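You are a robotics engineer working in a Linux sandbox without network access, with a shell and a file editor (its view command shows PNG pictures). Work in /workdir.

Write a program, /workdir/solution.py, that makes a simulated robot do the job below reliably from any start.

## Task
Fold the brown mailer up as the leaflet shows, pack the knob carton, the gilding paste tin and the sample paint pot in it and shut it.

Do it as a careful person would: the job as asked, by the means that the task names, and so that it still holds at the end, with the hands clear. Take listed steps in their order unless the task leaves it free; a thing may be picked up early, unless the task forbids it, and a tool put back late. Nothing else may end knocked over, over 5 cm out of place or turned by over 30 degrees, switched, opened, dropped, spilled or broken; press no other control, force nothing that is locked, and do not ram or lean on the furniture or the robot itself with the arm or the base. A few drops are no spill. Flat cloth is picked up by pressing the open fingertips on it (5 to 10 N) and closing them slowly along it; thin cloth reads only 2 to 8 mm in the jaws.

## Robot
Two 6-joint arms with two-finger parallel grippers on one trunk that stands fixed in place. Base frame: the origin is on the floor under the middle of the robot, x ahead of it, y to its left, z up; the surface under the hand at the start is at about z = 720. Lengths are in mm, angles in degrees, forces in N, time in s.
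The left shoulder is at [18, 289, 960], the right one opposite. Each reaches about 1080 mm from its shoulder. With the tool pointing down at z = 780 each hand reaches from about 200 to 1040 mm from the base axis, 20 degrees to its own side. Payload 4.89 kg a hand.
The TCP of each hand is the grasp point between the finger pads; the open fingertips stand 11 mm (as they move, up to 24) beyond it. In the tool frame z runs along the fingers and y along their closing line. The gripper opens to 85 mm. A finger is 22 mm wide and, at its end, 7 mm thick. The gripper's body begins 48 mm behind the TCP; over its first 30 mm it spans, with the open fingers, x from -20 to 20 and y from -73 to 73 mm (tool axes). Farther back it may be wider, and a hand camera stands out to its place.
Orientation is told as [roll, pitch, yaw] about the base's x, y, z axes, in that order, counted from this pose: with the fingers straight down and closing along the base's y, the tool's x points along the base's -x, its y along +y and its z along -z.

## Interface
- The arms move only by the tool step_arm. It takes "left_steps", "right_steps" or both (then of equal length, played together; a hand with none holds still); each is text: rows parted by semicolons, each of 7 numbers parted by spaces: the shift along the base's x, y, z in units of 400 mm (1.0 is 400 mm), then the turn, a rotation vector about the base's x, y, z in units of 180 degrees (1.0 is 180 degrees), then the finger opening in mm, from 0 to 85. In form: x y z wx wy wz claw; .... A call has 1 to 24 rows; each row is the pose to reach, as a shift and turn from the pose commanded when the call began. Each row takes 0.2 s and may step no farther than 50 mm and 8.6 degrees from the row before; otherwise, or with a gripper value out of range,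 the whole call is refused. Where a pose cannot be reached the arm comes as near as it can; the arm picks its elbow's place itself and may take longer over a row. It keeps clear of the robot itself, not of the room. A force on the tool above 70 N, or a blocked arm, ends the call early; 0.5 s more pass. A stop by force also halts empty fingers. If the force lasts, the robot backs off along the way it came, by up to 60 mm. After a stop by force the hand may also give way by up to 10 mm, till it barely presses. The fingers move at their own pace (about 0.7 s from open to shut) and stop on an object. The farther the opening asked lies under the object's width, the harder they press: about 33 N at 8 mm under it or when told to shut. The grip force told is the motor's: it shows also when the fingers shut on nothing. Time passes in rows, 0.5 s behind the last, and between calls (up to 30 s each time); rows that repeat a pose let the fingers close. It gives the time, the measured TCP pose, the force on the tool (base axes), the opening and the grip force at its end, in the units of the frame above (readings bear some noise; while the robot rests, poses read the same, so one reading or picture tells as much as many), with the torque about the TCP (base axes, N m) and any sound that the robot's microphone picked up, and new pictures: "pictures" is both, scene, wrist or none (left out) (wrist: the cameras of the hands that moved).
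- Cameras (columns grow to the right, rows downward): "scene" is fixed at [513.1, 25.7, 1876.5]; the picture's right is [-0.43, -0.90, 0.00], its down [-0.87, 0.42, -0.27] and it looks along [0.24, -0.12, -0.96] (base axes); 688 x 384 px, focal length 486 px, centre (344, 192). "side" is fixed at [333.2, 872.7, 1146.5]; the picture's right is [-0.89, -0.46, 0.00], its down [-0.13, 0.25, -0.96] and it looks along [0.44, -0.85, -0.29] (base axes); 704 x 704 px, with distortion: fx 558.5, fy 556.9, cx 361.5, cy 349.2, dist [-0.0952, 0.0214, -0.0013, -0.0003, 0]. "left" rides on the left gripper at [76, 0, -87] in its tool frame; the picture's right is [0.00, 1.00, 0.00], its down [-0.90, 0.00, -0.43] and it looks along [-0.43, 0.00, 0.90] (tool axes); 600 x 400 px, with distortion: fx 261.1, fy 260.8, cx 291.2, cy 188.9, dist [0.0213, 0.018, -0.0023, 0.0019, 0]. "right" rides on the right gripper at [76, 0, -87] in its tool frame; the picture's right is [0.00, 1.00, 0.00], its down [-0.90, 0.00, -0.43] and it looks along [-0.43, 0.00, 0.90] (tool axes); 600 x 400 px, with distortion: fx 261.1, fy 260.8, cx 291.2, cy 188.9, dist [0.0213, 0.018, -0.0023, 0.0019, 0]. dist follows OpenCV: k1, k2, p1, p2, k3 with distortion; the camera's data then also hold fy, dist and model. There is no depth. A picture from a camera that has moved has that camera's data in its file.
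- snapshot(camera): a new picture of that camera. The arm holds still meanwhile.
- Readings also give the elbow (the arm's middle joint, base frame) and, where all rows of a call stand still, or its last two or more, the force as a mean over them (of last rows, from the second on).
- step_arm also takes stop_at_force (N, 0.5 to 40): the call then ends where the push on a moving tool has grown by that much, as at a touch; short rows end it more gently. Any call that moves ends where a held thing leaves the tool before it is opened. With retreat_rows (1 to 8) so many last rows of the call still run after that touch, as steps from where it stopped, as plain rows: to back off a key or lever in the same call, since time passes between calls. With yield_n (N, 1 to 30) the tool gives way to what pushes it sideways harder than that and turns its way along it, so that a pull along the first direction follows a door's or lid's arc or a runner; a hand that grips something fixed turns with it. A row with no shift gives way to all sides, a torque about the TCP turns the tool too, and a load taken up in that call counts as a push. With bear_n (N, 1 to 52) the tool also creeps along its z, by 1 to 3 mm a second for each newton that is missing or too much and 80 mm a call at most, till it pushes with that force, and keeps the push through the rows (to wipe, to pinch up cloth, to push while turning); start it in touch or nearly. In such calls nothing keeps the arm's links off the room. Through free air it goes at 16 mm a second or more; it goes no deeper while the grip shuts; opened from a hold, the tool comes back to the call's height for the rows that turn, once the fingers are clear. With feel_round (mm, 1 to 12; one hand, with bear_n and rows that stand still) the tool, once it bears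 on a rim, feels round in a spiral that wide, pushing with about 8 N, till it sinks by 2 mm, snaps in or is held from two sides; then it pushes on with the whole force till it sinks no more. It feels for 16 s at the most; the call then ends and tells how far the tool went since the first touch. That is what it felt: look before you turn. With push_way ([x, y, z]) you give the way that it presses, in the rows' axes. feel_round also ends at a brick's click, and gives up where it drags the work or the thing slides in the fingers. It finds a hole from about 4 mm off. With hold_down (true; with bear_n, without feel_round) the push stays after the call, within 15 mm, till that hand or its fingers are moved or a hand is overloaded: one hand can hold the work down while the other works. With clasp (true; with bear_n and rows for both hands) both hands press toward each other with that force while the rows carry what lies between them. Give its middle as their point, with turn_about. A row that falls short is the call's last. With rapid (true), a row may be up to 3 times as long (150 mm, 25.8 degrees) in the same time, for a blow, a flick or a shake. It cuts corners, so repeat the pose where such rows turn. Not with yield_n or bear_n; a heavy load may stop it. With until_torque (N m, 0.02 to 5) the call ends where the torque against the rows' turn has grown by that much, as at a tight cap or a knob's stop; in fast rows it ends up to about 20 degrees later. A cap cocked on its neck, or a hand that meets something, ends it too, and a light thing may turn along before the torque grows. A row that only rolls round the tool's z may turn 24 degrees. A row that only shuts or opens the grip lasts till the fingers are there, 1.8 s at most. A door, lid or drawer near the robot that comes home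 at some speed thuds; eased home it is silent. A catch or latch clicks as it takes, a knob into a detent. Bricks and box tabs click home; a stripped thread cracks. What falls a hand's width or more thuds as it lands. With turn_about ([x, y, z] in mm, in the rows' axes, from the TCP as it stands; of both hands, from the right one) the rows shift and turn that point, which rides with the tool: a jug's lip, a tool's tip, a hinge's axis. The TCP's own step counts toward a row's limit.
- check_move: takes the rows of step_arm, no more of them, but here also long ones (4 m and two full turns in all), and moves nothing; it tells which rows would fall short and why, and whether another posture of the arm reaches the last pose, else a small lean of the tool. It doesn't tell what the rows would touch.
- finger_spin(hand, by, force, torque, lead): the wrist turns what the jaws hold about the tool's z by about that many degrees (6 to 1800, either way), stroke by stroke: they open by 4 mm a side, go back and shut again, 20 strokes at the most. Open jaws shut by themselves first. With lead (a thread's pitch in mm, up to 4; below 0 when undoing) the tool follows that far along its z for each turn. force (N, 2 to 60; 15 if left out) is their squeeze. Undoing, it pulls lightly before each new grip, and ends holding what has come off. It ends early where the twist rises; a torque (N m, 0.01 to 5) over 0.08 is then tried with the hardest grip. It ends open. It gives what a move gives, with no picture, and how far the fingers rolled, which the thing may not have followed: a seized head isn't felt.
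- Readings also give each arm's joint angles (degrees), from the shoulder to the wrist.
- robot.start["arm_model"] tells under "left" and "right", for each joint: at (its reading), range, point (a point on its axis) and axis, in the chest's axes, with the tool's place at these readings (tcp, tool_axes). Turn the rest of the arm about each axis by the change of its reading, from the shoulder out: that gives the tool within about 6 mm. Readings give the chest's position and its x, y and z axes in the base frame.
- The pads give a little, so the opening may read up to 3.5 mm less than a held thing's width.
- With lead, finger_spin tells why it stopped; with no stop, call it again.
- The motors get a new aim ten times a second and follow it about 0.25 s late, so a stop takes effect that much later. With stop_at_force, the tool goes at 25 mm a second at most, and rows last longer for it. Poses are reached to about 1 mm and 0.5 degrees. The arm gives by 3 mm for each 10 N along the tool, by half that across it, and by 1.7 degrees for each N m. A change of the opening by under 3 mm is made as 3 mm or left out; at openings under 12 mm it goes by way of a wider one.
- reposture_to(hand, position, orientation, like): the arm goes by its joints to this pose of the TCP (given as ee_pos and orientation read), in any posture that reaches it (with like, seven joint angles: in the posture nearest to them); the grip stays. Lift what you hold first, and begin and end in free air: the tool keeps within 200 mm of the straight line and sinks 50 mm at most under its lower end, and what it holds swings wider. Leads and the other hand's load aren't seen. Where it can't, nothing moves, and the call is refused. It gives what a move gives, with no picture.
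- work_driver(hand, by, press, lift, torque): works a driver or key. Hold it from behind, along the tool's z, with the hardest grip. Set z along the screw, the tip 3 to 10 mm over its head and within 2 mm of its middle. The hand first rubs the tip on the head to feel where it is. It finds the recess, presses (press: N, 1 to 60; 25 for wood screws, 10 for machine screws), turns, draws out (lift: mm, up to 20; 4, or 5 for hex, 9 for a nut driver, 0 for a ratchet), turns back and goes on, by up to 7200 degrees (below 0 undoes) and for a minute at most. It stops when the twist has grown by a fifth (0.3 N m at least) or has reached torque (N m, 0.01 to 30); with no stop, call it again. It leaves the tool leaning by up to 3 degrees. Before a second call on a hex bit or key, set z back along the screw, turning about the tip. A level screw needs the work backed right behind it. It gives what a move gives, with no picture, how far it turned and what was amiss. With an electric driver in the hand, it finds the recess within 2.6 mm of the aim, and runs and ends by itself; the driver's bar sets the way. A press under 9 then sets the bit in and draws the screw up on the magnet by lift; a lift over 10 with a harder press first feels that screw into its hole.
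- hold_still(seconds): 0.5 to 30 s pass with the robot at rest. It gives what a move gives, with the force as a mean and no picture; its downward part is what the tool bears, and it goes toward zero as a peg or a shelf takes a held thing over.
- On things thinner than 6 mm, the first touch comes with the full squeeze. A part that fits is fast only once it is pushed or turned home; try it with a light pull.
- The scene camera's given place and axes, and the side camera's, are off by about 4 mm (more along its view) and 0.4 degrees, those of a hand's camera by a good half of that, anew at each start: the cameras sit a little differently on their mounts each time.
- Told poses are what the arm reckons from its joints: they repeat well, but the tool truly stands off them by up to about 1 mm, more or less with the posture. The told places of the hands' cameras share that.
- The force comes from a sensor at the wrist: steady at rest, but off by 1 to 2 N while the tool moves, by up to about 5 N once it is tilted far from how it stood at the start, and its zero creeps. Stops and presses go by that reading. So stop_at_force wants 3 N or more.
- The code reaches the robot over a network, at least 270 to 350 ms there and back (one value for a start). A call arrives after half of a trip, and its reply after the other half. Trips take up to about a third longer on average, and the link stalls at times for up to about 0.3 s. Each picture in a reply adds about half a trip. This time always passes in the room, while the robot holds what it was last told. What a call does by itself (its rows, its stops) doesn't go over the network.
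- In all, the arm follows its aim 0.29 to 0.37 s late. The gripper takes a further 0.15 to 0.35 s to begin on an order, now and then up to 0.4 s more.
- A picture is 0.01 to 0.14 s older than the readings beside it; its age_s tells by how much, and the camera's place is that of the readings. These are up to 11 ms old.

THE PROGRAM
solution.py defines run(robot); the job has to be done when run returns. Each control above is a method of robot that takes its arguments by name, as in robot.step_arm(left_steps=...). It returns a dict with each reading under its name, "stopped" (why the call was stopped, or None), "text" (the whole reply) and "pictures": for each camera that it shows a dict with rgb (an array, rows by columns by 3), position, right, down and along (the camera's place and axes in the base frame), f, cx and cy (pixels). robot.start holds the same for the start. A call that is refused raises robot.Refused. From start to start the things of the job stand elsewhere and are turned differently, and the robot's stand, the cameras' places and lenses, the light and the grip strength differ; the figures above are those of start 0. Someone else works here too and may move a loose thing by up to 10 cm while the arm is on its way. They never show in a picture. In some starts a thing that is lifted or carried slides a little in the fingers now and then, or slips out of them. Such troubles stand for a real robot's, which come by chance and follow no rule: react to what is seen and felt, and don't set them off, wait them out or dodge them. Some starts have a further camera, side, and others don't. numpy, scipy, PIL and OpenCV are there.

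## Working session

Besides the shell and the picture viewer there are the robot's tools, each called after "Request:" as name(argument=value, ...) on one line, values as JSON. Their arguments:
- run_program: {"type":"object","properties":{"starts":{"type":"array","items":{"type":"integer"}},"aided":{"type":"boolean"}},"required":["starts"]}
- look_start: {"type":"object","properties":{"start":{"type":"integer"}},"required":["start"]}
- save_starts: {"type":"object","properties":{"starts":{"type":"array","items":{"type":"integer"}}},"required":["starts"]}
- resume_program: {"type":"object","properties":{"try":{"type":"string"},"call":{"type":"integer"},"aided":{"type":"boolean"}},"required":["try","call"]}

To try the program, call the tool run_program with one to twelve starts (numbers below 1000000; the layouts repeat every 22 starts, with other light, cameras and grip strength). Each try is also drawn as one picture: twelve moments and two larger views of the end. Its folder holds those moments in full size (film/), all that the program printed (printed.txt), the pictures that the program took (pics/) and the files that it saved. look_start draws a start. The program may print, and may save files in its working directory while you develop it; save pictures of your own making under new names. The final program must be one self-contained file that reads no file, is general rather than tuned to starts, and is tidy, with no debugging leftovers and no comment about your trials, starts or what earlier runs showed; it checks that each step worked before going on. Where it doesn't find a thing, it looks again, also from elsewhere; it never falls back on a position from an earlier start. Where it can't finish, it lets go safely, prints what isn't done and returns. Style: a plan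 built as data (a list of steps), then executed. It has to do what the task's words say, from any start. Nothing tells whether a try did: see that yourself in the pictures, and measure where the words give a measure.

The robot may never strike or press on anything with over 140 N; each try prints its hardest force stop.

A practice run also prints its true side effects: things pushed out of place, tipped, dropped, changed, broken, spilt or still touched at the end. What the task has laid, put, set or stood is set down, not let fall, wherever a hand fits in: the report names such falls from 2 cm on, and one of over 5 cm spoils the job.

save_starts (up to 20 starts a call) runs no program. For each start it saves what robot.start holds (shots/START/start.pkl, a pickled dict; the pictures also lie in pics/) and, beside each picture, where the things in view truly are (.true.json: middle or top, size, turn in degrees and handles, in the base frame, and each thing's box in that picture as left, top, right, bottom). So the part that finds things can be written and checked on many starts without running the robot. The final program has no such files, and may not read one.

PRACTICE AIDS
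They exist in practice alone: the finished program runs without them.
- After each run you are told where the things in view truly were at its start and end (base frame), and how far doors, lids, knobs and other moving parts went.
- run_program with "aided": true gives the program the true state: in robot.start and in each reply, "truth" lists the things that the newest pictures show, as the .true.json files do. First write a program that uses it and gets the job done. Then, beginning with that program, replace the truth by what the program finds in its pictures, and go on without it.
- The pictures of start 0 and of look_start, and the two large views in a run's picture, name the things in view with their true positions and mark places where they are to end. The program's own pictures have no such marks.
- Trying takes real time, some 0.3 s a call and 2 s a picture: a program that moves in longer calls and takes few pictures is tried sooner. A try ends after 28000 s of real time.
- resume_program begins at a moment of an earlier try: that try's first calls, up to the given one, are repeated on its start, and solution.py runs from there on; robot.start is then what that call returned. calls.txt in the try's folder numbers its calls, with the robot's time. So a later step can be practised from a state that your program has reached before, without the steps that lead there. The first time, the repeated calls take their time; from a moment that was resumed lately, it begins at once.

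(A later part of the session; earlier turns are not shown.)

View /workdir/tmp/m.png

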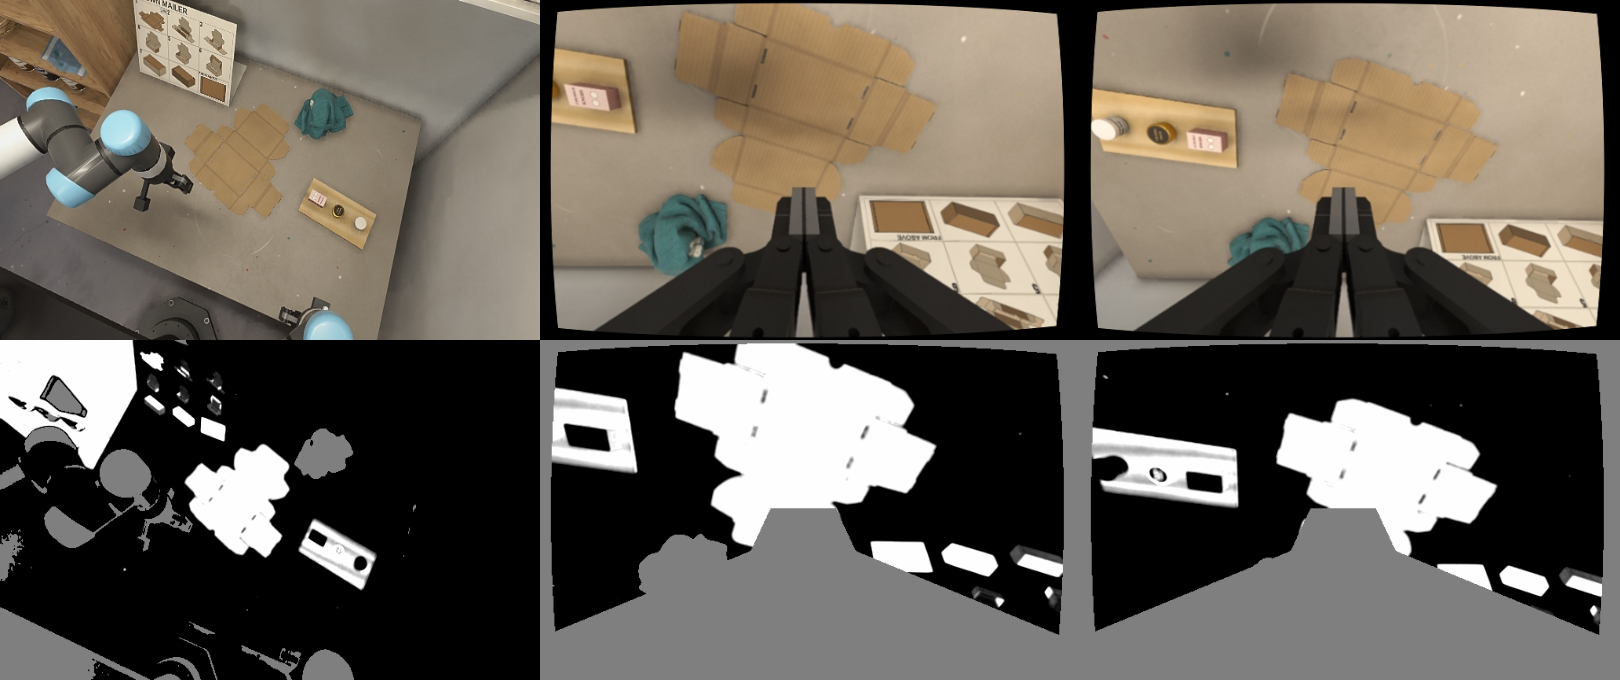

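```bash
cd /workdir; ls; wc -l src/*; cat src/f_fold.py
```

```text
log.txt
pics
runs
shots
solution.py
src
start0
tmp
  155 src/a_model.py
  232 src/b_vision.py
  185 src/c_arms.py
   62 src/d_job.py
  128 src/e_place.py
  237 src/f_fold.py
   90 src/g_pack.py
   96 src/h_shut.py
   89 src/p_plan.py
 1274 total


# ---------------------------------------------------------------- folding the tray

FLAP = ("outer wall", "wall top", "inner wall")


def both(side, angle, *names):
    return {f"{HAND[side]} {name}": angle for name in names}


def at_edge(hinge, azimuth, radius, angle, lean, above=0):
    """The fingertips' leading edge at a panel that points to azimuth and is raised by angle."""
    raised = turn(heading(azimuth - 90), angle)
    point = np.array([*hinge, CARD / 2]) + raised @ (radius * heading(azimuth) + above * UP)
    return aim(point, tilted(azimuth, lean, azimuth), 0, (-11, 0, REACH))


def pry(arms, side, hinge, azimuth, length, angle, force):
    """Lift a flat panel by its cut edge: the fingertips press on that, and friction takes it up."""
    def edge(angle, beyond, above):
        return at_edge(hinge, azimuth, length + beyond, angle, 2, above)

    outward = heading(azimuth)
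    arms.travel({side: [edge(0, 8, 70), edge(0, 8, 6)]})
    zero = arms.force(side)
    require(arms.touch(side, edge(0, 8, -5)), "no table under the hand")
    level = (arms.pose(side).position - edge(0, 8, -1.1).position) * UP
    bite = force / 3.5
    for _ in range(4):
        arms.move({side: [shifted(edge(0, -bite, -1), level), STAY, STAY]}, 4)
        lack = force - (arms.force(side) - zero) @ outward
        if abs(lack) < 2.5:
            break
        bite += np.clip(lack / 3, -3, 4)
    offset = level - outward * (bite - force / 3)
    arms.move({side: [shifted(edge(a, -force / 3, -1), offset) for a in range(5, angle + 1, 5)]}, 4)
    arms.travel({side: [shifted(edge(angle, 15, 0), offset)]}, 10)


def swing(hinge, azimuth, length, angles, leans, overlap):
    """Poses in which the fingertips, a little way under a panel, push it up through the angles."""
    poses = []
    for angle in angles:
        lean = np.interp(angle, *leans)
        slant = min(angle + lean, 90)
        pose = at_edge(hinge, azimuth, length - overlap * sind(slant), angle, lean,
                       -CARD / 2 - overlap * cosd(slant))
        lowest = min((pose.position + pose.axes @ (x, 0, REACH))[2] for x in (-11, 11))
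        poses.append(shifted(pose, max(0, 3 - lowest) * UP))
    return poses


def fold_front_wall(job):
    arms, wall, leans = job.arms, ((25, -56.5), -90), ((30, 70), (0, 45))
    arms.hold_down(LEFT, 0, 30, tilted(160, 30, -90), 45, brace=(0, -0.2))
    if job.mailer.folds["front wall"] < 12:
        pry(arms, RIGHT, *wall, 57.5, 45, 22)
    else:
        arms.travel({RIGHT: [at_edge(*wall, 75, 0, 0, 90)]})
    push = swing(*wall, 57.5, [15, 25, 40, 55, 70, 85, 100, 115, 133, 133], leans, 10)
    arms.move({RIGHT: [at_edge(*wall, 69.5, 0, 0, 4), *push]}, 12)
    arms.travel({RIGHT: [*swing(*wall, 57.5, [110, 90, 70, 60], leans, 10),
                         aim((40, -110, 110), upright())]}, 25)
    job.park(RIGHT)
    arms.back_off(LEFT)


def start_back_crease(job):
    """The back wall has no free edge: pin it, and tip the base up by the front wall instead."""
    def tipped(angle, opening=None):
        axes = tilted(90, 0.6 * angle, 0)
        return aim((40, 56.5 - 113 * cosd(angle), CARD / 2 + 113 * sind(angle)), axes, opening,
                   (0, 0, 38))

    arms = job.arms
    arms.hold_down(LEFT, -55, 90, tilted(140, 30, 180), 25)
    arms.travel({RIGHT: [shifted(tipped(0, 85), 70 * UP), tipped(0)]})
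    require(arms.grip(RIGHT, 0) > 1, "the front wall is not between the fingers")
    arms.move({RIGHT: [tipped(angle) for angle in (10, 20, 30, 40, 50, 60, 70, 70, 55, 40)]}, 15)
    arms.back_off(LEFT, 150)
    arms.move({RIGHT: [tipped(angle) for angle in (30, 20, 10, 0)],
               LEFT: [aim((-220, 0, 150), tilted(180, 40, -90))]}, 15)
    arms.grip(RIGHT, 60)
    arms.back_off(RIGHT)


def hold_flap(arms, side):
    arms.hold_down(side, side * 132, 0, tilted(90 - 90 * side, 38, -90), 25)


def fold_back_wall(job):
    """Push the lid over from behind, which folds the crease below it."""
    def behind(angle):
        gap = CARD / 2 + 11 * sind(angle) + max(37 * cosd(angle), -5 * cosd(angle))
        return aim((108, 56.5 + 128 * cosd(angle) + gap * sind(angle),
                    max(12, CARD / 2 + 128 * sind(angle) - gap * cosd(angle))), axes)

    arms, axes = job.arms, tilted(0, 45, -90)
    hold_flap(arms, LEFT)
    arms.travel({RIGHT: [aim((200, 130, 130), axes, 0), aim((155, 180, 14), axes)]}, 25)
    arms.move({RIGHT: [behind(a) for a in (15, 25, 35, 45, 60, 75, 90, 105, 120, 130, 139, 139)]}, 25)
    arms.travel({RIGHT: [*map(behind, (120, 100, 80, 60)), aim((200, 130, 110), axes)]}, 30)
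    arms.back_off(LEFT)


# Fingertip paths round the ears of one side: u, v, z, and the wrist's lean along u and v.
BACK_EAR = [(185, 100, 80, 45, 0), (128, 95, 16, 45, 0), (130, 60, 16, 42, -8),
            (122, 35, 16, 35, -15), (100, 20, 14, 15, -22), (75, 22, 14, 5, -22),
            (60, 32, 14, 0, -20), (56, 39, 14, 0, -15), (72, 20, 14, 0, -15),
            (65, -5, 90, 0, -12), (128, -60, 100, 0, 0)]
FRONT_EAR = [(140, -110, 90, 15, -10), (128, -95, 14, 15, -10), (130, -60, 14, 25, -10),
             (122, -35, 16, 32, 0), (100, -20, 15, 25, 8), (75, -22, 14, 12, 10),
             (60, -32, 14, 0, 10), (56, -39, 14, 0, 8), (72, -20, 14, 0, 0), (65, -5, 90, 0, 0)]


def fold_ears(job, side):
    arms = job.arms
    hold_flap(arms, -side)
    for name, path in (("back ear", BACK_EAR), ("front ear", FRONT_EAR)):
        if job.mailer.folds[f"{HAND[side]} {name}"] < 65:
            poses = [aim((side * u, v, z),
                         tilted(np.degrees(np.arctan2(lv, side * lu)), np.hypot(lu, lv), -90), 0)
                     for u, v, z, lu, lv in path]
            arms.travel({side: poses[:2]})
            arms.move({side: poses[2:8]}, 14)
            arms.travel({side: poses[8:]}, 25)
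    arms.back_off(-side)


# The fingertips' leading edge on its way under a side flap: u, z, and the wrist's lean outwards.
UNDER_FLAP = [(227, 10, 18), (206, 11, 20), (200, 22, 30), (192, 36, 42), (170, 48, 48),
              (142, 52, 48), (112, 52, 40), (96, 52, 30)]


def under_flap(side, u, z, lean, pitch=0):
    azimuth = 90 - 90 * side
    return aim((side * u, 0, z), pitched(pitch) @ tilted(azimuth, lean, azimuth), 0, (-11, 0, REACH))


def raise_flap(job, side):
    """Lift the long side flap off the table and crease it at the base."""
    arms, azimuth = job.arms, 90 - 90 * side
    arms.hold_down(-side, -side * 20, 0, tilted(azimuth + 180, 5, -90), 40,
                   brace=(side * 0.15, 0), height=100)
    if sum(job.mailer.folds[name] for name in both(side, 0, *FLAP)) < 12:
        pry(arms, side, (side * 154.6, 0), azimuth, 58.9, 55, 17)
    push = [under_flap(side, *row) for row in UNDER_FLAP]
    arms.travel({side: [under_flap(side, 227, 70, 18), push[0]]})
    arms.move({side: [*push, under_flap(side, 87, 51, 28), STAY, STAY]}, 14)
    arms.travel({side: [*push[:-4:-1], under_flap(side, 175, 55, 40),
                        under_flap(side, 230, 130, 20)]}, 25)
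    arms.back_off(-side, 100)


def hold_ears(arms, side):
    """Stand front and back wall upright by pressing down on the tops of their ears.

    Gives the pose in which the fingers just rest there.
    """
    def on_ears(wall, lean):
        slant = wall - 50
        opening = min(85, 2 * (49.5 - 61.5 * sind(slant)))
        v = (56.5 - 54.5 * sind(slant)) * sind(lean) / max(np.tan(np.radians(slant)), 0.3)
        return aim((side * 95, v, CARD / 2 + 54.5 * cosd(slant)),
                   tilted(-90, lean, 90 - 90 * side), opening, (0, 0, reach(opening)))

    start = on_ears(55, 0)
    arms.travel({side: [shifted(start, 90 * UP)._replace(opening=85), Pose(start.position + 14 * UP)]})
    zero = arms.force(side)
    path = [on_ears(wall, np.interp(wall, [72, 88], [0, 10]))
            for wall in (55, 55, 58, 62, 66, 70, 74, 78, 82, 86, 90, 92, 92) for _ in range(2)]
    arms.move({side: [*path, shifted(path[-1], -18 * UP), STAY]}, 4)
    require((arms.force(side) - zero)[2] > 18, "the fingers slipped off the ears")
    return path[-1]


def over_wall(u, z, opening, pitch=15):
    return aim((u, 0, z), pitched(pitch) @ upright(), opening)


def hold_wall(arms, side):
    """Hold the tray down by its finished side wall."""
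    arms.travel({side: [over_wall(side * 90, 100, 36), over_wall(side * 90, 24, 36)]})
    require(5 < arms.grip(side, 0) < 16, "the side wall is not between the fingers")
    arms.bear(side, 25)


def release_wall(arms, side):
    arms.pushes.pop(side)
    arms.grip(side, 36)


# The inner fingertip's u and z, the opening, and the wrist's lean outwards.
CREASE = [(107, 52, 0, 25), (103, 68, 0, 18), (100, 75, 0, 10), (89, 73, 0, 3), (86, 68, 0, 0),
          (83, 62, 0, 0), (82, 58, 0, 0), (78, 62, 0, 0), (68, 69, 0, 0), (58, 70, 50, 0)]
ROLL = [(50, 60, 52, 0), (50, 50, 52, 0), (54, 40, 48, 0), (62, 30, 38, 0), (70, 24, 28, 0),
        (78, 22, 20, 0), (90, 22, 0, 0)]


def roll_wall(job, side):
    """Roll the flap over the ears and pinch it down inside, until its tabs click into the base."""
    def astride(u, z, opening, lean):
        axes = pitched(15) @ tilted(0, side * lean, -90)
        return aim((side * u, 0, z), axes, opening, (0, side * opening / 2, reach(opening)))

    def twisted(angle):
        return aim((side * 94.8, -36 * sind(15), 22 + 36 * cosd(15) - angle / 8),
                   pitched(15) @ tilted(0, -side * angle, -90), 0,
                   (0, -side * (4.5 + 18 * sind(angle)), REACH - 36))

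    def press_ears(depth):
        if side == LEFT:
            arms.move({RIGHT: [shifted(on_ears, -depth * UP), STAY]}, 4)

    arms, clicks = job.arms, job.arms.clicks
    on_ears = (hold_ears if side == LEFT else hold_wall)(arms, -side)
    push = [under_flap(side, *row, 15 * (row[0] < 120)) for row in UNDER_FLAP]
    arms.travel({side: [under_flap(side, 240, 90, 18), push[0]]})
    arms.move({side: push}, 14)
    arms.move({side: [astride(*row) for row in CREASE] + [STAY] * 3}, 8)
    press_ears(-2)
    arms.move({side: [pose for row in ROLL for pose in (astride(*row), STAY, STAY)]}, 8)
    require(arms.width(side) < 16, "the inner wall has not come down")
    press_ears(6)
    arms.move({side: [pose for angle in (4, 8, 12) for pose in (twisted(angle), STAY, STAY)]}, 8)
    arms.grip(side, 40)
    arms.travel({side: [over_wall(side * 90, 85, 40, 12), over_wall(side * 90, 75, 0, 12),
                        STAY, STAY, over_wall(side * 90, 70, 0, 12)]})
    arms.move({side: [over_wall(side * 90, 50, 0, 12), STAY]}, 4)
    arms.back_off(side, 50)
    press_ears(-10)
    if side == RIGHT:
        release_wall(arms, LEFT)
    arms.back_off(-side)
    require(arms.clicks > clicks, "the tabs have not clicked in")
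    job.mailer = job.mailer.changed(folds=both(side, 90, *FLAP, "front ear", "back ear"))
```

```bash
cd /workdir; cat src/a_model.py src/b_vision.py
```

```text
"""Fold the brown mailer as its leaflet shows, pack the three goods in it and shut it.

Lengths are in mm, angles in degrees, forces in N. Most places are told in the mailer's own
frame: u runs across it (to the robot's right once it lies square), v towards the lid, z up
from the table. A side is -1 (left) or +1 (right).
"""
import re
from collections import namedtuple
from functools import partial

import cv2
import numpy as np
from scipy.ndimage import map_coordinates, uniform_filter1d
from scipy.spatial.transform import Rotation

TABLE = 720.0
UP = np.array([0.0, 0.0, 1.0])
LEFT, RIGHT = -1, 1
HAND = {LEFT: "left", RIGHT: "right"}


class Setback(Exception):
    """A step did not go as it should."""


def require(condition, complaint):
    if not condition:
        raise Setback(complaint)


# ---------------------------------------------------------------- geometry

def sind(angle):
    return np.sin(np.radians(angle))


def cosd(angle):
    return np.cos(np.radians(angle))


def unit(vector):
    return np.asarray(vector, float) / np.linalg.norm(vector)


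def heading(azimuth):
    return np.array([cosd(azimuth), sind(azimuth), 0.0])


def wrap(angle, period=360):
    return (angle + period / 2) % period - period / 2


def turn(axis, angle):
    return cv2.Rodrigues(unit(axis) * np.radians(angle))[0]


# ---------------------------------------------------------------- the mailer

CARD = 3.0
Panel = namedtuple("Panel", "parent hinge azimuth outline")


def mirrored(outline):
    return [(-u, v) for u, v in reversed(outline)]


def symmetric(outline):
    return outline + mirrored(outline)


def cut_blank():
    """The panels of the flat blank: each with a point on its crease and the way it points."""
    panels = {
        "base": Panel(None, (0, 0), 0, symmetric([(93.3, -56.5), (93.3, 56.5)])),
        "front wall": Panel("base", (0, -56.5), -90, symmetric([(90, -114), (90, -56.5)])),
        "back wall": Panel("base", (0, 56.5), 90, symmetric([(90, 56.5), (90, 114.7)])),
        "lid": Panel("back wall", (0, 114.7), 90, symmetric([(81.7, 114.7), (81.7, 224.4)])),
        "tuck": Panel("lid", (0, 224.4), 90,
                      symmetric([(76.5, 224.4), (76.5, 260), (72, 270.6), (61.5, 275)])),
    }
    ear = [(90, 59.5), (139, 59.5), (141, 61.5), (141, 97.5), (117, 110.5), (90, 112)]
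    right_half = [
        ("front ear", "front wall", 90, [(u, -v) for u, v in reversed(ear)]),
        ("back ear", "back wall", 90, ear),
        ("outer wall", "base", 93.3, [(93.3, -58), (151.3, -58), (151.3, 58), (93.3, 58)]),
        ("wall top", "outer wall", 151.3, [(151.3, -54), (158, -54), (158, 54), (151.3, 54)]),
        ("inner wall", "wall top", 158, [(158, -54), (213.5, -51), (213.5, 51), (158, 54)]),
        ("wing", "lid", 81.7, [(81.7, 116), (100, 123), (115, 138), (127, 158), (130, 170),
                               (130, 199), (88, 214), (81.7, 220)]),
    ]
    for side, hand in HAND.items():
        for name, parent, crease, outline in right_half:
            panels[f"{hand} {name}"] = Panel(
                parent if parent in panels else f"{hand} {parent}", (side * crease, 0),
                90 - 90 * side, outline if side > 0 else mirrored(outline))
    return panels


def rim_points(outline, spacing=5.0):
    """Points along an anticlockwise outline, each with the outward direction there."""
    points, normals = [], []
    for start, end in zip(outline, outline[1:] + outline[:1]):
        edge = np.subtract(end, start)
        count = max(1, round(np.linalg.norm(edge) / spacing))
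        points += [start + edge * (k + 0.5) / count for k in range(count)]
        normals += [unit([edge[1], -edge[0]])] * count
    return np.array(points), np.array(normals)


PANELS = cut_blank()
RIMS = {name: rim_points(panel.outline) for name, panel in PANELS.items()}


class Mailer:
    """Where the mailer lies, and how far each crease is folded."""

    def __init__(self, x, y, yaw, folds=None):
        self.origin = np.array([x, y, TABLE])
        self.yaw = wrap(yaw)
        self.axes = turn(UP, yaw)
        self.folds = dict.fromkeys(list(PANELS)[1:], 0.0) | (folds or {})

    def changed(self, shift=(0, 0), spin=0, folds=None):
        return Mailer(*(self.origin[:2] + shift), self.yaw + spin, self.folds | (folds or {}))

    def point(self, u, v, z=0):
        return self.origin + self.axes @ (u, v, z)

    def local(self, point):
        return (point - self.origin) @ self.axes

    def placements(self):
        """For each panel, the rotation and shift that take its flat middle plane to the room."""
        placed = {"base": (self.axes, self.origin + UP * CARD / 2)}
        for name, angle in self.folds.items():
            panel = PANELS[name]
            axes, shift = placed[panel.parent]
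            fold = turn(heading(panel.azimuth - 90), angle)
            hinge = np.array([*panel.hinge, 0])
            placed[name] = (axes @ fold, shift + axes @ (hinge - fold @ hinge))
        return placed

    def faces(self):
        """The corners of each panel, on both of its faces."""
        return [np.vstack([np.array(PANELS[name].outline) @ axes[:, :2].T + shift + axes[:, 2] * z
                           for z in (-CARD / 2, CARD / 2)])
                for name, (axes, shift) in self.placements().items()]

    def rims(self):
        """Rim points of all panels, with the outward direction and the panel's normal."""
        parts = [(RIMS[name][0] @ axes[:, :2].T + shift, RIMS[name][1] @ axes[:, :2].T,
                  np.tile(axes[:, 2], (len(RIMS[name][0]), 1)))
                 for name, (axes, shift) in self.placements().items()]
        return [np.vstack(part) for part in zip(*parts)]


# ---------------------------------------------------------------- seeing the mailer

CARD_WARMTH = 0.33  # log(red / blue) of the card, over that of the grey table
BENCH = ((400, 900), (-650, 420))  # the part of the table that is searched, in x and y


def finger_mask(opening):
    """The part of a hand camera's picture that the fingers take up."""
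    right = [(36 + 1.25 * opening, 198), (58 + 1.6 * opening, 248), (320, 362 - 0.5 * opening),
             (320, 420)]
    return np.int32(symmetric(right)) + (292, 0)


class View:
    """One picture, freed of distortion, with its colours judged against the table's."""

    def __init__(self, picture, opening=None):
        self.lens = np.array([[picture["f"], 0, picture["cx"]],
                              [0, picture.get("fy", picture["f"]), picture["cy"]], [0, 0, 1]])
        self.told_position = np.array(picture["position"], float)
        self.told_axes = np.array([picture[key] for key in ("right", "down", "along")], float)
        self.remount(np.zeros(6))
        distortion = np.array(picture.get("dist", [0] * 5), float)
        rgb = np.asarray(picture["rgb"], np.float32)
        self.rgb = cv2.undistort(rgb, self.lens, distortion)
        clear = cv2.undistort(np.ones(rgb.shape[:2], np.float32), self.lens, distortion)
        if opening is not None:
            cv2.fillPoly(clear, [finger_mask(opening)], 0)
        self.clear = clear > 0.99
        self.colour = np.log(cv2.GaussianBlur(self.rgb, (0, 0), 0.8) + 4)
        self.colour -= self.table_colour()
        warmth = self.colour[..., 0] - self.colour[..., 2]
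        greyish = (warmth > -0.2) & (self.colour.mean(axis=2) > np.log(0.38))
        card = np.clip((warmth - 0.55 * CARD_WARMTH) / 0.1, -1, 1)
        self.card = (card * self.clear * ((card > 0) | greyish)).astype(np.float32)
        self.cloth = (self.clear & (warmth < -0.35)).astype(np.float32)

    def remount(self, error):
        """Correct the camera's told place by a shift and a turn in its own axes."""
        self.position = self.told_position + error[:3] @ self.told_axes
        self.axes = cv2.Rodrigues(np.radians(error[3:]))[0] @ self.told_axes

    def project(self, points):
        seen = (points - self.position) @ self.axes.T @ self.lens.T
        return seen[..., :2] / np.maximum(seen[..., 2:], 1.0)

    def cast(self, points, z):
        """Where the lines of sight through the points meet the level z."""
        rays = points - self.position
        return self.position + rays * (z - self.position[2]) / np.minimum(rays[:, 2:], -20)

    @staticmethod
    def sample(image, pixels):
        """The image between its pixels; zero outside it."""
        where = [pixels[..., 1], pixels[..., 0]]
        if image.ndim == 2:
            return map_coordinates(image, where, order=1, output=np.float32)
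        return np.stack([map_coordinates(image[..., k], where, order=1) for k in range(3)], -1)

    def table_colour(self):
        """The log colour of the table: the least warm of the large, lit areas on the bench."""
        pixels = self.project(grid(*BENCH, 6, TABLE)).reshape(-1, 2)
        colours = self.sample(self.colour, pixels[self.sample(self.clear, pixels) > 0.99])
        require(len(colours) > 100, "the table is not in view")
        light = colours.mean(axis=1)
        colours = colours[light > np.percentile(light, 80) - 0.45]
        warmth = colours[:, 0] - colours[:, 2]
        levels = np.arange(-0.4, 1.2, 0.01)
        votes = (np.abs(warmth - levels[:, None]) < 0.03).sum(axis=1)
        level = levels[np.argmax(votes > 0.45 * votes.max())]
        return np.median(colours[np.abs(warmth - level - 0.03) < 0.06], axis=0)

    def silhouette(self, mailer):
        mask = np.zeros(self.card.shape, np.uint8)
        for corners in mailer.faces():
            pixels = np.clip(self.project(corners), -5000, 5000)
            cv2.fillConvexPoly(mask, cv2.convexHull(np.int32(pixels * 16)), 1, shift=4)
        return mask

    def agreement(self, mailer):
        """Card-coloured pixels that the mailer would cover, less table-coloured ones."""
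        return cv2.mean(self.card * self.silhouette(mailer))[0] * self.card.size

    def outline(self, mailer):
        """The rim points in the picture, moved out by the card's thickness, and their normals."""
        points, outward, normal = mailer.rims()
        pixels = self.project(points)
        across = (self.project(points + np.cross(normal, outward)) - pixels)[:, ::-1] * (1, -1)
        across /= np.linalg.norm(across, axis=1, keepdims=True) + 1e-9
        across *= np.sign(((self.project(points + outward) - pixels) * across).sum(1))[:, None]
        thickness = np.abs(((self.project(points + normal * CARD / 2) - pixels) * across).sum(1))
        return pixels + across * thickness[:, None], across

    def edges(self, mailer, span):
        """Search across the mailer's expected silhouette for the step from card to table.

        Gives the rim points that found one, where, their normals, and how many were tried.
        """
        pixels, across = self.outline(mailer)
        mask = self.silhouette(mailer)
        tried = np.ones(len(pixels), bool)
        for distance in (2.5, 6):
            tried &= self.sample(mask, pixels + across * distance) < 0.3
        for distance in (-4, 4):
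            tried &= np.abs(self.sample(self.card, pixels + across * distance)) > 0.05
        index = np.flatnonzero(tried)
        pixels, across = pixels[index, None], across[index, None]
        offsets = np.arange(-span - 3, span + 3.1, 0.5)
        profile = self.sample(self.card, pixels + across * offsets[:, None])
        profile = uniform_filter1d(profile, 5, axis=1)
        step = np.minimum(profile[:, :-12], 1) - profile[:, 12:]
        sharp = profile[:, 4:-8] - profile[:, 8:-4]
        best = np.argmax(step + 0.5 * sharp - 0.3 * np.abs(offsets[6:-6]) / span, axis=1)
        pixels = pixels + across * offsets[6:-6][best][:, None, None]
        colours = self.sample(self.rgb, pixels + across * np.arange(-4, 4.1, 0.5)[:, None])
        inside, outside = colours[:, :2].mean(1), colours[:, -2:].mean(1)
        share = np.einsum("nkc,nc->nk", colours - outside[:, None], inside - outside)
        share = np.clip(share / (((inside - outside) ** 2).sum(1)[:, None] + 1), 0, 1)
        found = pixels[:, 0] + across[:, 0] * (share[:, 2:-2].sum(1) * 0.5 - 3.25)[:, None]
        good = step[np.arange(len(best)), best] > 1.3
        return index[good], found[good], across[good, 0], len(index)


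def grid(xs, ys, pitch, z):
    x, y = np.meshgrid(np.arange(*xs, pitch), np.arange(*ys, pitch), indexing="ij")
    return np.dstack([x, y, np.full(x.shape, z)])


def search_place(views, mailer, spins, pitch=4):
    """The place and turn in which the mailer best covers what is card-coloured."""
    places = grid((150, 1250), (-800, 700), pitch, TABLE + CARD)
    seen = np.array([view.sample(view.card, view.project(places)) for view in views])
    evidence = (seen.sum(0) / np.maximum((seen != 0).sum(0), 1)).astype(np.float32)
    half, best = 300 // pitch, (-np.inf, None)
    for spin in spins:
        shape = np.zeros((2 * half + 1,) * 2, np.float32)
        for corners in mailer.changed(spin=spin).faces():
            corners = views[0].cast(corners, TABLE + CARD) - mailer.origin
            outline = np.int32((corners[:, 1::-1] / pitch + half) * 16)
            cv2.fillConvexPoly(shape, cv2.convexHull(outline), 1, shift=4)
        template = 2 * shape - cv2.dilate(shape, np.ones((13, 13), np.uint8))
        scores = cv2.matchTemplate(evidence, template, cv2.TM_CCORR)
        row, column = np.unravel_index(scores.argmax(), scores.shape)
        if scores.max() > best[0]:
            shift = places[row + half, column + half] - mailer.origin
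            best = (scores.max(), mailer.changed(shift[:2], spin))
    return best[1]


def search_folds(view, mailer, names):
    """Try each doubtful crease at all angles and keep the one that explains the picture."""
    for name in [*names] * 2:
        trials = [mailer] + [mailer.changed(folds={name: angle}) for angle in range(0, 101, 5)]
        mailer = max(trials, key=lambda trial: view.agreement(trial) + 60 * (trial is mailer))
    return mailer


def fit_mailer(views, mailer, loose=(), mount=None, spans=(14, 8, 4, 2, 2)):
    """Fit the mailer's place and its loose creases to the edges in the views.

    With a mount error given, that is fitted as well. Gives the mailer, the mount error and the
    share of the expected silhouette that was found where the fit puts it.
    """
    def trial(x):
        for view in views if mount is not None else ():
            view.remount(x[-6:])
        return mailer.changed(x[:2], x[2], {name: mailer.folds[name] + change
                                            for name, change in zip(loose, x[3:])})

    def misses(x):
        moved = trial(x)
        return np.concatenate([((view.outline(moved)[0][index] - found) * across).sum(1)
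                               for view, (index, found, across, _) in zip(views, edges)])

    spread = [30, 30, 10] + [4] * len(loose) + ([] if mount is None else [1] * 3 + [0.1] * 3)
    stiffness = 1 / np.array(spread, float) ** 2
    x = np.r_[np.zeros(3 + len(loose)), [] if mount is None else mount]
    for span in spans:
        edges = [view.edges(trial(x), span) for view in views]
        miss = misses(x)
        slopes = np.column_stack([(misses(x + 0.05 * e) - miss) / 0.05 for e in np.eye(len(x))])
        change = np.zeros(len(x))
        for _ in range(6):
            weighted = slopes.T / (1 + ((miss + slopes @ change) / (0.3 * span)) ** 2)
            change = -np.linalg.solve(weighted @ slopes + np.diag(stiffness),
                                      weighted @ miss + stiffness * x)
        x = x + change
    share = (np.abs(misses(x)) < 1.6).sum() / max(sum(edge[3] for edge in edges), 40)
    return trial(x), x[-6:], share


# ---------------------------------------------------------------- seeing the goods

Top = namedtuple("Top", "width length height dark")  # a round top has no length
Sighting = namedtuple("Sighting", "score place azimuth")


def top_outline(top):
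    if top.length is None:
        return [top.width / 2 * heading(azimuth)[:2] for azimuth in range(0, 360, 6)]
    return symmetric([(top.length / 2, -top.width / 2), (top.length / 2, top.width / 2)])


def find_top(view, top, floor, middle, radius, pitch):
    """The best match near middle for a good's top: by its outline, and a little by its tone."""
    half = int(40 / pitch)
    places = grid(*[(c - radius - 40, c + radius + 40) for c in middle[:2]], pitch,
                  TABLE + floor + top.height)
    pixels = view.project(places)
    colour = view.sample(view.colour, pixels)
    dx, dy = np.gradient(cv2.GaussianBlur(colour, (0, 0), 0.8), axis=(0, 1))
    strength = (dx * dx + dy * dy).sum(2) + 0.05 ** 2
    clear = cv2.erode(view.sample(view.clear, pixels), np.ones((5, 5))) > 0.99
    tone = np.clip((colour[..., 2] - np.log(0.55)) / 0.2, -1, 1) * (-1 if top.dark else 1)
    features = np.dstack([(dx * dx - dy * dy).sum(2) / strength, 2 * (dx * dy).sum(2) / strength,
                          tone, np.sqrt(strength)]) * clear[..., None]
    points, normals = rim_points(top_outline(top), pitch)
    best = None
    for azimuth in np.arange(0, 180, 2 * pitch) if top.length else [0]:
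        axes = turn(UP, azimuth)[:2, :2]
        nx, ny = (normals @ axes.T).T
        template = np.zeros((2 * half + 1, 2 * half + 1, 4), np.float32)
        for channel, scale, weight in ((0, 1, nx * nx - ny * ny), (1, 1, 2 * nx * ny),
                                       (2, 0.8, 0.15), (3, 1, 0.3)):
            cells = np.rint(scale * points @ axes.T / pitch + half).astype(int)
            np.add.at(template, (*cells.T, channel), weight / len(points))
        scores = cv2.matchTemplate(features.astype(np.float32), template, cv2.TM_CCORR)
        row, column = np.unravel_index(scores.argmax(), scores.shape)
        if best is None or scores.max() > best.score:
            best = Sighting(scores.max(), places[row + half, column + half] - top.height * UP, azimuth)
    return best
```

```bash
cd /workdir; cat src/c_arms.py src/d_job.py src/e_place.py
```

```text
# ---------------------------------------------------------------- moving the hands

Pose = namedtuple("Pose", "position axes opening", defaults=(None, None, None))
STAY = Pose()
FINGERS_DOWN = np.diag([-1.0, 1.0, -1.0])
REACH = 23.5  # from the TCP to the shut fingertips


def reach(opening):
    return np.interp(opening, [0, 15, 30, 45, 60, 70, 85], [REACH, 23.8, 23.1, 21.4, 18.6, 16.1, 11])


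def tilted(azimuth, angle, camera):
    """Tool axes: fingers down, the camera on the given side, the wrist then leant to azimuth."""
    x = heading(camera)
    return turn(heading(azimuth + 90), angle) @ np.column_stack([x, np.cross(-UP, x), -UP])


def upright(camera=-90):
    return tilted(0, 0, camera)


def pitched(angle):
    """The turn that leans the wrist towards the front of the mailer."""
    return turn((1, 0, 0), angle)


def aim(point, axes, opening=None, tip=(0, 0, REACH)):
    """The pose that puts a point of the tool, usually the shut fingertips, on the given point."""
    return Pose(np.asarray(point, float) - axes @ tip, axes, opening)


def shifted(pose, shift):
    return pose._replace(position=pose.position + shift)


def lean_and_spin(side, axes):
    """An orientation as a lean and a spin about the vertical that stays in the wrist's range."""
    lean = np.cross(-UP, axes[:, 2])
    lean *= np.arctan2(np.linalg.norm(lean), -axes[2, 2]) / (np.linalg.norm(lean) + 1e-12)
    spun = cv2.Rodrigues(-lean)[0] @ axes @ FINGERS_DOWN
    spin = np.degrees(np.arctan2(spun[1, 0], spun[0, 0]))
    return np.r_[np.degrees(lean[:2]), wrap(spin - 35 * side) + 35 * side]


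def orientation(lean_x, lean_y, spin):
    lean = cv2.Rodrigues(np.radians([lean_x, lean_y, 0.0]))[0]
    return lean @ turn(UP, spin) @ FINGERS_DOWN


class Arms:
    """The two hands. Poses and forces are told in `frame`, a Mailer; speeds in mm a row."""

    def __init__(self, robot, frame):
        self.robot, self.frame, self.reply = robot, frame, robot.start
        self.aims = {side: self.measured(side, min(self.width(side), 85)) for side in HAND}
        self.pushes = {}
        self.clicks = 0

    def reading(self, side, name):
        return np.array(self.reply[f"{HAND[side]}_{name}"], float)

    def measured(self, side, opening):
        axes = Rotation.from_euler("xyz", self.reading(side, "orientation"), degrees=True)
        return Pose(self.reading(side, "ee_pos"), axes.as_matrix() @ FINGERS_DOWN, opening)

    def width(self, side):
        return float(self.reading(side, "gripper_width"))

    def force(self, side):
        return self.reading(side, "contact_force") @ self.frame.axes

    def local(self, pose):
        return Pose(self.frame.local(pose.position), self.frame.axes.T @ pose.axes, pose.opening)

    def pose(self, side):
        return self.local(self.aims[side])

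    def lag(self, side):
        return np.linalg.norm(self.reading(side, "ee_pos") - self.aims[side].position)

    def take_stock(self, side):
        """Count further moves from where the hand really is."""
        self.aims[side] = self.measured(side, self.aims[side].opening)

    def rows(self, side, path, speed):
        position, axes, opening = self.aims[side]
        start, rows = np.r_[position, lean_and_spin(side, axes)], []
        for pose in path:
            end = start.copy()
            if pose.position is not None:
                end[:3] = self.frame.point(*pose.position)
            if pose.axes is not None:
                end[3:] = lean_and_spin(side, self.frame.axes @ pose.axes)
            if pose.opening is not None:
                opening = pose.opening
            way = end - start
            angle = np.linalg.norm(way[3:5]) + abs(way[5])
            count = int(np.ceil(max(np.linalg.norm(way[:3]) / speed, angle / 8.4, 1) - 1e-6))
            rows += [Pose(row[:3], orientation(*row[3:]), opening)
                     for row in np.linspace(start, end, count + 1)[1:]]
            start = end
        return rows

    def as_text(self, side, rows):
        position, axes, _ = self.aims[side]
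        numbers = [[*(row.position - position) / 400,
                    *Rotation.from_matrix(row.axes @ axes.T).as_rotvec() / np.pi, row.opening]
                   for row in rows]
        return "; ".join(" ".join(f"{number:.5f}" for number in row) for row in numbers)

    def move(self, paths, speed=40, carrying=False, **options):
        """Lead each hand through its poses. Tells whether a touch that was asked for ended it."""
        rows = {side: self.rows(side, path, speed) for side, path in paths.items()}
        count = max(map(len, rows.values()))
        for first in range(0, count, 24):
            part = {side: (own + own[-1:] * count)[first:min(first + 24, count)]
                    for side, own in rows.items()}
            steps = {f"{HAND[side]}_steps": self.as_text(side, part[side]) for side in part}
            self.reply = self.robot.step_arm(**steps, **options)
            self.clicks += "click" in str(self.reply.get("heard"))
            self.aims.update({side: own[-1] for side, own in part.items()})
            stopped = self.reply["stopped"]
            short = "bear_n" not in options and max(map(self.lag, part)) > 30
            if stopped or short or "bear_n" in options:
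                for side in part:
                    self.take_stock(side)
            if stopped and "held thing left" in stopped:
                require(not carrying, "the load slipped out of the fingers")
                done = first + int(re.search(r"\d+", stopped + "1")[0])
                rest = {side: list(map(self.local, own[done:] or own[-1:]))
                        for side, own in rows.items()}
                return self.move(rest, speed, **options)
            if stopped or short:
                require(stopped, "a hand fell short of its way")
                require("stop_at_force" in options, f"a hand was stopped: {stopped}")
                return True
        return False

    def travel(self, paths, speed=40):
        """Move to poses in free air, and make up for what earlier pushes have left over."""
        self.move(paths, speed)
        ends = {side: self.pose(side) for side in paths}
        astray = {side: [ends[side]] for side in paths if self.lag(side) > 2}
        for side in paths:
            if self.lag(side) > 0.9:
                self.take_stock(side)
        if astray:
            self.move(astray, speed)

    def touch(self, side, pose, force=3):
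        return self.move({side: [pose]}, 3, stop_at_force=force)

    def grip(self, side, opening):
        self.move({side: [Pose(opening=opening)]})
        return self.width(side)

    def bear(self, side, force, way=-UP):
        """Push on what the hand touches, and keep the push while the other hand works."""
        self.pushes[side] = unit(way)
        self.move({side: [STAY] * 5}, bear_n=force, hold_down=True,
                  push_way=[float(part) for part in self.frame.axes @ unit(way)])

    def hold_down(self, side, u, v, axes, force, brace=(0, 0), height=70, thickness=CARD):
        """Pin something to the table. The push slants to make up for the give of the arm."""
        spot = np.array([u, v, thickness])
        clearance = 7 + 11 * np.hypot(*axes[:2, 2])
        self.travel({side: [aim(spot - axes[:, 2] * height, axes, 0),
                            aim(spot + clearance * UP, axes)]})
        require(self.touch(side, aim((u, v, -3), axes), 4), "nothing under the holding hand")
        self.bear(side, force, np.array([0.02 + 0.1 * side, -0.26, -1]) + (*brace, 0))

    def back_off(self, side, distance=70):
        """End a push, if there is one, and draw the hand back along its fingers."""
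        position, axes, _ = self.pose(side)
        position = position - 20 * self.pushes.pop(side, np.zeros(3))
        self.move({side: [Pose(position), Pose(position - distance * axes[:, 2])]}, 20)
        self.take_stock(side)

    def view(self, camera, reply=None):
        """What a camera shows now, or showed in an earlier reply."""
        reply = reply or self.robot.snapshot(camera=camera)
        return View(reply["pictures"][camera], self.reply.get(f"{camera}_gripper_width"))


# ---------------------------------------------------------------- keeping track

STATION = Mailer(540, 0, -90)  # where both hands work well on the mailer
FROM_ABOVE = [Pose(place, upright(), 0) for place in ((0, -20, 250), (70, -50, 290), (-70, -50, 290))]
GOOD_FIT = 0.7


def parked(side):
    return Pose(np.array([side * 260, -40, 170]), upright(), 0)


class Job:
    """The arms, and what is known of the mailer and of the right hand's camera."""

    def __init__(self, robot):
        self.arms = Arms(robot, STATION)
        self.mailer = STATION
        self.mount = np.zeros(6)

    def park(self, *sides):
        """Take the hands up, out to their sides and round the lid to the front."""
        paths = {}
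        for side in sides or HAND:
            u, v, z = self.arms.pose(side).position
            paths[side] = [Pose((u, v, max(z, 160))), Pose((side * 260, v, max(z, 160))),
                           parked(side)]
        self.arms.travel(paths)

    def view_from(self, pose):
        self.arms.travel({RIGHT: [pose]})
        view = self.arms.view("right")
        view.remount(self.mount)
        return view

    def explain(self, view, mailer, expected):
        """The state of the mailer that fits the view best, and how well it does."""
        trials = [search_folds(view, start, expected)
                  for start in (mailer.changed(folds=expected), mailer)]
        mailer = max(trials, key=view.agreement)
        loose = [name for name, angle in mailer.folds.items()
                 if angle > 8 or name in expected or (name == "lid" and angle != 0)]
        mailer, _, share = fit_mailer([view], mailer, loose)
        return share, mailer

    def look(self, expected=None, lookouts=FROM_ABOVE):
        """Measure the mailer afresh; the expected creases may stand at any angle."""
        expected = expected or {}
        self.park()
        for lookout in lookouts:
            view = self.view_from(lookout)
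            share, mailer = self.explain(view, self.mailer, expected)
            if share < GOOD_FIT:
                moved = search_place([view], self.mailer.changed(folds=expected), range(-40, 41, 4))
                share, mailer = self.explain(view, moved.changed(folds=self.mailer.folds), expected)
            if share >= GOOD_FIT:
                self.mailer = self.arms.frame = mailer
                break
        self.arms.travel({RIGHT: [parked(RIGHT)]})
        require(share >= GOOD_FIT, "the mailer cannot be made out")
        return view


# ---------------------------------------------------------------- laying the blank square

PIVOT = (0, 45)  # the middle of the flat blank's weight
# Pairs of edge points, each with the way to push there, that turn the blank anticlockwise.
COUPLES = [(((185, -52.5), 90), ((-185, 52.5), -90)),
           (((76.5, 243), 180), ((-141, -80), 0)),
           (((70, -114), 90), ((-109, 206.5), -70))]


def find_blank(job):
    """Find the flat blank anywhere on the bench, then measure it from above."""
    if job.mailer is STATION:
        views = [job.arms.view(name, job.arms.robot.start) for name in ("scene", "right", "left")]
        job.mailer = search_place(views, STATION, range(0, 360, 4))
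    job.arms.frame = STATION
    job.arms.travel({LEFT: [shifted(parked(LEFT), (-40, 0, 60))]})
    for offset in ((0, -30, 330), (80, -120, 360), (-60, 40, 360)):
        middle = STATION.local(job.mailer.point(*PIVOT))
        view = job.view_from(Pose(middle + offset, upright(), 0))
        mailer, _, share = fit_mailer([view], job.mailer)
        if share < GOOD_FIT:
            found = search_place([view, job.arms.view("scene")], job.mailer, range(0, 360, 4))
            mailer, _, share = fit_mailer([view], found)
        if share >= GOOD_FIT:
            job.mailer = mailer
            return view
    raise Setback("the blank is not to be seen")


def cloth_on(mailer, view):
    """If a cloth lies over the blank's edge, a spot on it that is clear of the blank."""
    points, outward, _ = mailer.rims()
    covered = view.sample(view.cloth, view.project(points + 3 * outward)) > 0.5
    if covered.sum() < 2:
        return None
    middle = points[covered].mean(axis=0)
    spots = np.array([middle + radius * heading(azimuth)
                      for radius in (22, 30, 40) for azimuth in range(0, 360, 15)])
    spots = spots[[np.linalg.norm(points - spot, axis=1).min() > 19 for spot in spots]]
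    depth = view.sample(cv2.GaussianBlur(view.cloth, (0, 0), 5), view.project(spots + 10 * UP))
    return spots[np.argmax(depth - 0.01 * np.linalg.norm(spots - middle, axis=1))]


def misplacement(mailer):
    """How far the blank has to be shifted, and turned, to lie at the station."""
    return (STATION.point(*PIVOT) - mailer.point(*PIVOT)) @ STATION.axes, wrap(-90 - mailer.yaw)


def drag_blank(arms, mailer, shift, cloth):
    """Pull the blank along under the shut fingertips, which slip a little on it.

    A cloth that lies on it is pinned meanwhile, so that it stays where it is.
    """
    side = RIGHT if cloth is None else LEFT
    if cloth is not None:
        arms.hold_down(RIGHT, *STATION.local(cloth)[:2], tilted(-60, 25, -90), 15, thickness=45)
    start = STATION.local(mailer.point(0, 30, CARD)) + 12 * unit(shift)
    arms.travel({side: [aim(start + 80 * UP, upright(), 0), aim(start + 8 * UP, upright())]})
    require(arms.touch(side, aim(start - 5 * UP, upright())), "no card under the hand")
    pressed = shifted(arms.pose(side), -UP * (6 if cloth is None else 14))
    arms.move({side: [pressed, shifted(pressed, shift / 0.72), STAY]}, 20)
    arms.back_off(side)
    if cloth is not None:
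        arms.back_off(RIGHT, 150)


def turn_blank(arms, mailer, angle):
    """Turn the blank about its middle, pushing on two cut edges, as far as the hands can."""
    choices = []
    for couple in COUPLES:
        couple = [((np.sign(angle) * u, v), way if angle > 0 else 180 - way)
                  for (u, v), way in couple]
        couple.sort(key=lambda push: -mailer.point(*push[0])[1])
        x, y, _ = mailer.point(*couple[0][0]) - mailer.point(*couple[1][0])
        skew = np.degrees(np.arctan2(-x, y))
        part = np.clip(skew + angle, -55, 55) - skew
        if abs(skew) <= 55:
            choices.append((abs(angle - part) + 0.01 * max(abs(skew), abs(skew + part)), part, couple))
    _, part, couple = min(choices, key=lambda choice: choice[0])

    def paths(*moments):
        """Each moment: the turn so far, the fingertips' gap to the edges, and their height."""
        poses = {side: [] for side in HAND}
        for side, (spot, way) in zip(HAND, couple):
            camera = way + 180 * round((180 - mailer.yaw - part / 2 - way) / 180)
            for spin, gap, height in moments:
                tip = (*spot, levels[side] + height) - (11 + gap) * heading(way) - (*PIVOT, 0)
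                poses[side].append(aim(turn(UP, spin) @ tip + (*PIVOT, 0), upright(camera + spin), 0))
        return poses

    arms.frame, levels = mailer, dict.fromkeys(HAND, 0)
    arms.travel(paths((0, 14, 90), (0, 14, 8)))
    for side, (low,) in paths((0, 14, -5)).items():
        require(arms.touch(side, low), "no table under the hand")
        levels[side] = arms.pose(side).position[2] - REACH
        require(levels[side] < 6, "something is in the way")
    spins = np.linspace(0, part, int(abs(part) / 4) + 2)
    arms.move(paths((0, 14, 0.6), (0, 0, 0.6)), 4)
    arms.move(paths(*[(spin, 0, 0.6) for spin in spins], (part, 0, 0.6)), 14)
    arms.travel(paths((part, 5, 3), (part, 10, 130)))


def lay_square(job):
    for _ in range(10):
        view = find_blank(job)
        shift, angle = misplacement(job.mailer)
        if np.linalg.norm(shift) > (40 if abs(angle) > 4 else 25):
            drag_blank(job.arms, job.mailer, shift, cloth_on(job.mailer, view))
            job.mailer = job.mailer.changed((STATION.axes @ shift)[:2])
        elif abs(angle) > 4:
            turn_blank(job.arms, job.mailer, angle)
        else:
            job.arms.frame = job.mailer
            return
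    raise Setback("the blank does not come square")


def calibrate(job):
    """See the blank from three sides: what does not agree is the error of the camera's mount."""
    require(job.arms.frame is job.mailer is not STATION, "the blank does not lie square")
    views = [job.view_from(pose) for pose in (Pose((0, 10, 300), upright(-90), 0),
                                              Pose((0, 50, 260), upright(90), 0),
                                              Pose((20, 30, 220), upright(0), 0))]
    mailer, mount, share = fit_mailer(views, job.mailer, mount=job.mount)
    require(share >= GOOD_FIT, "the views of the blank do not agree")
    job.mailer, job.arms.frame, job.mount = mailer, mailer, mount
```

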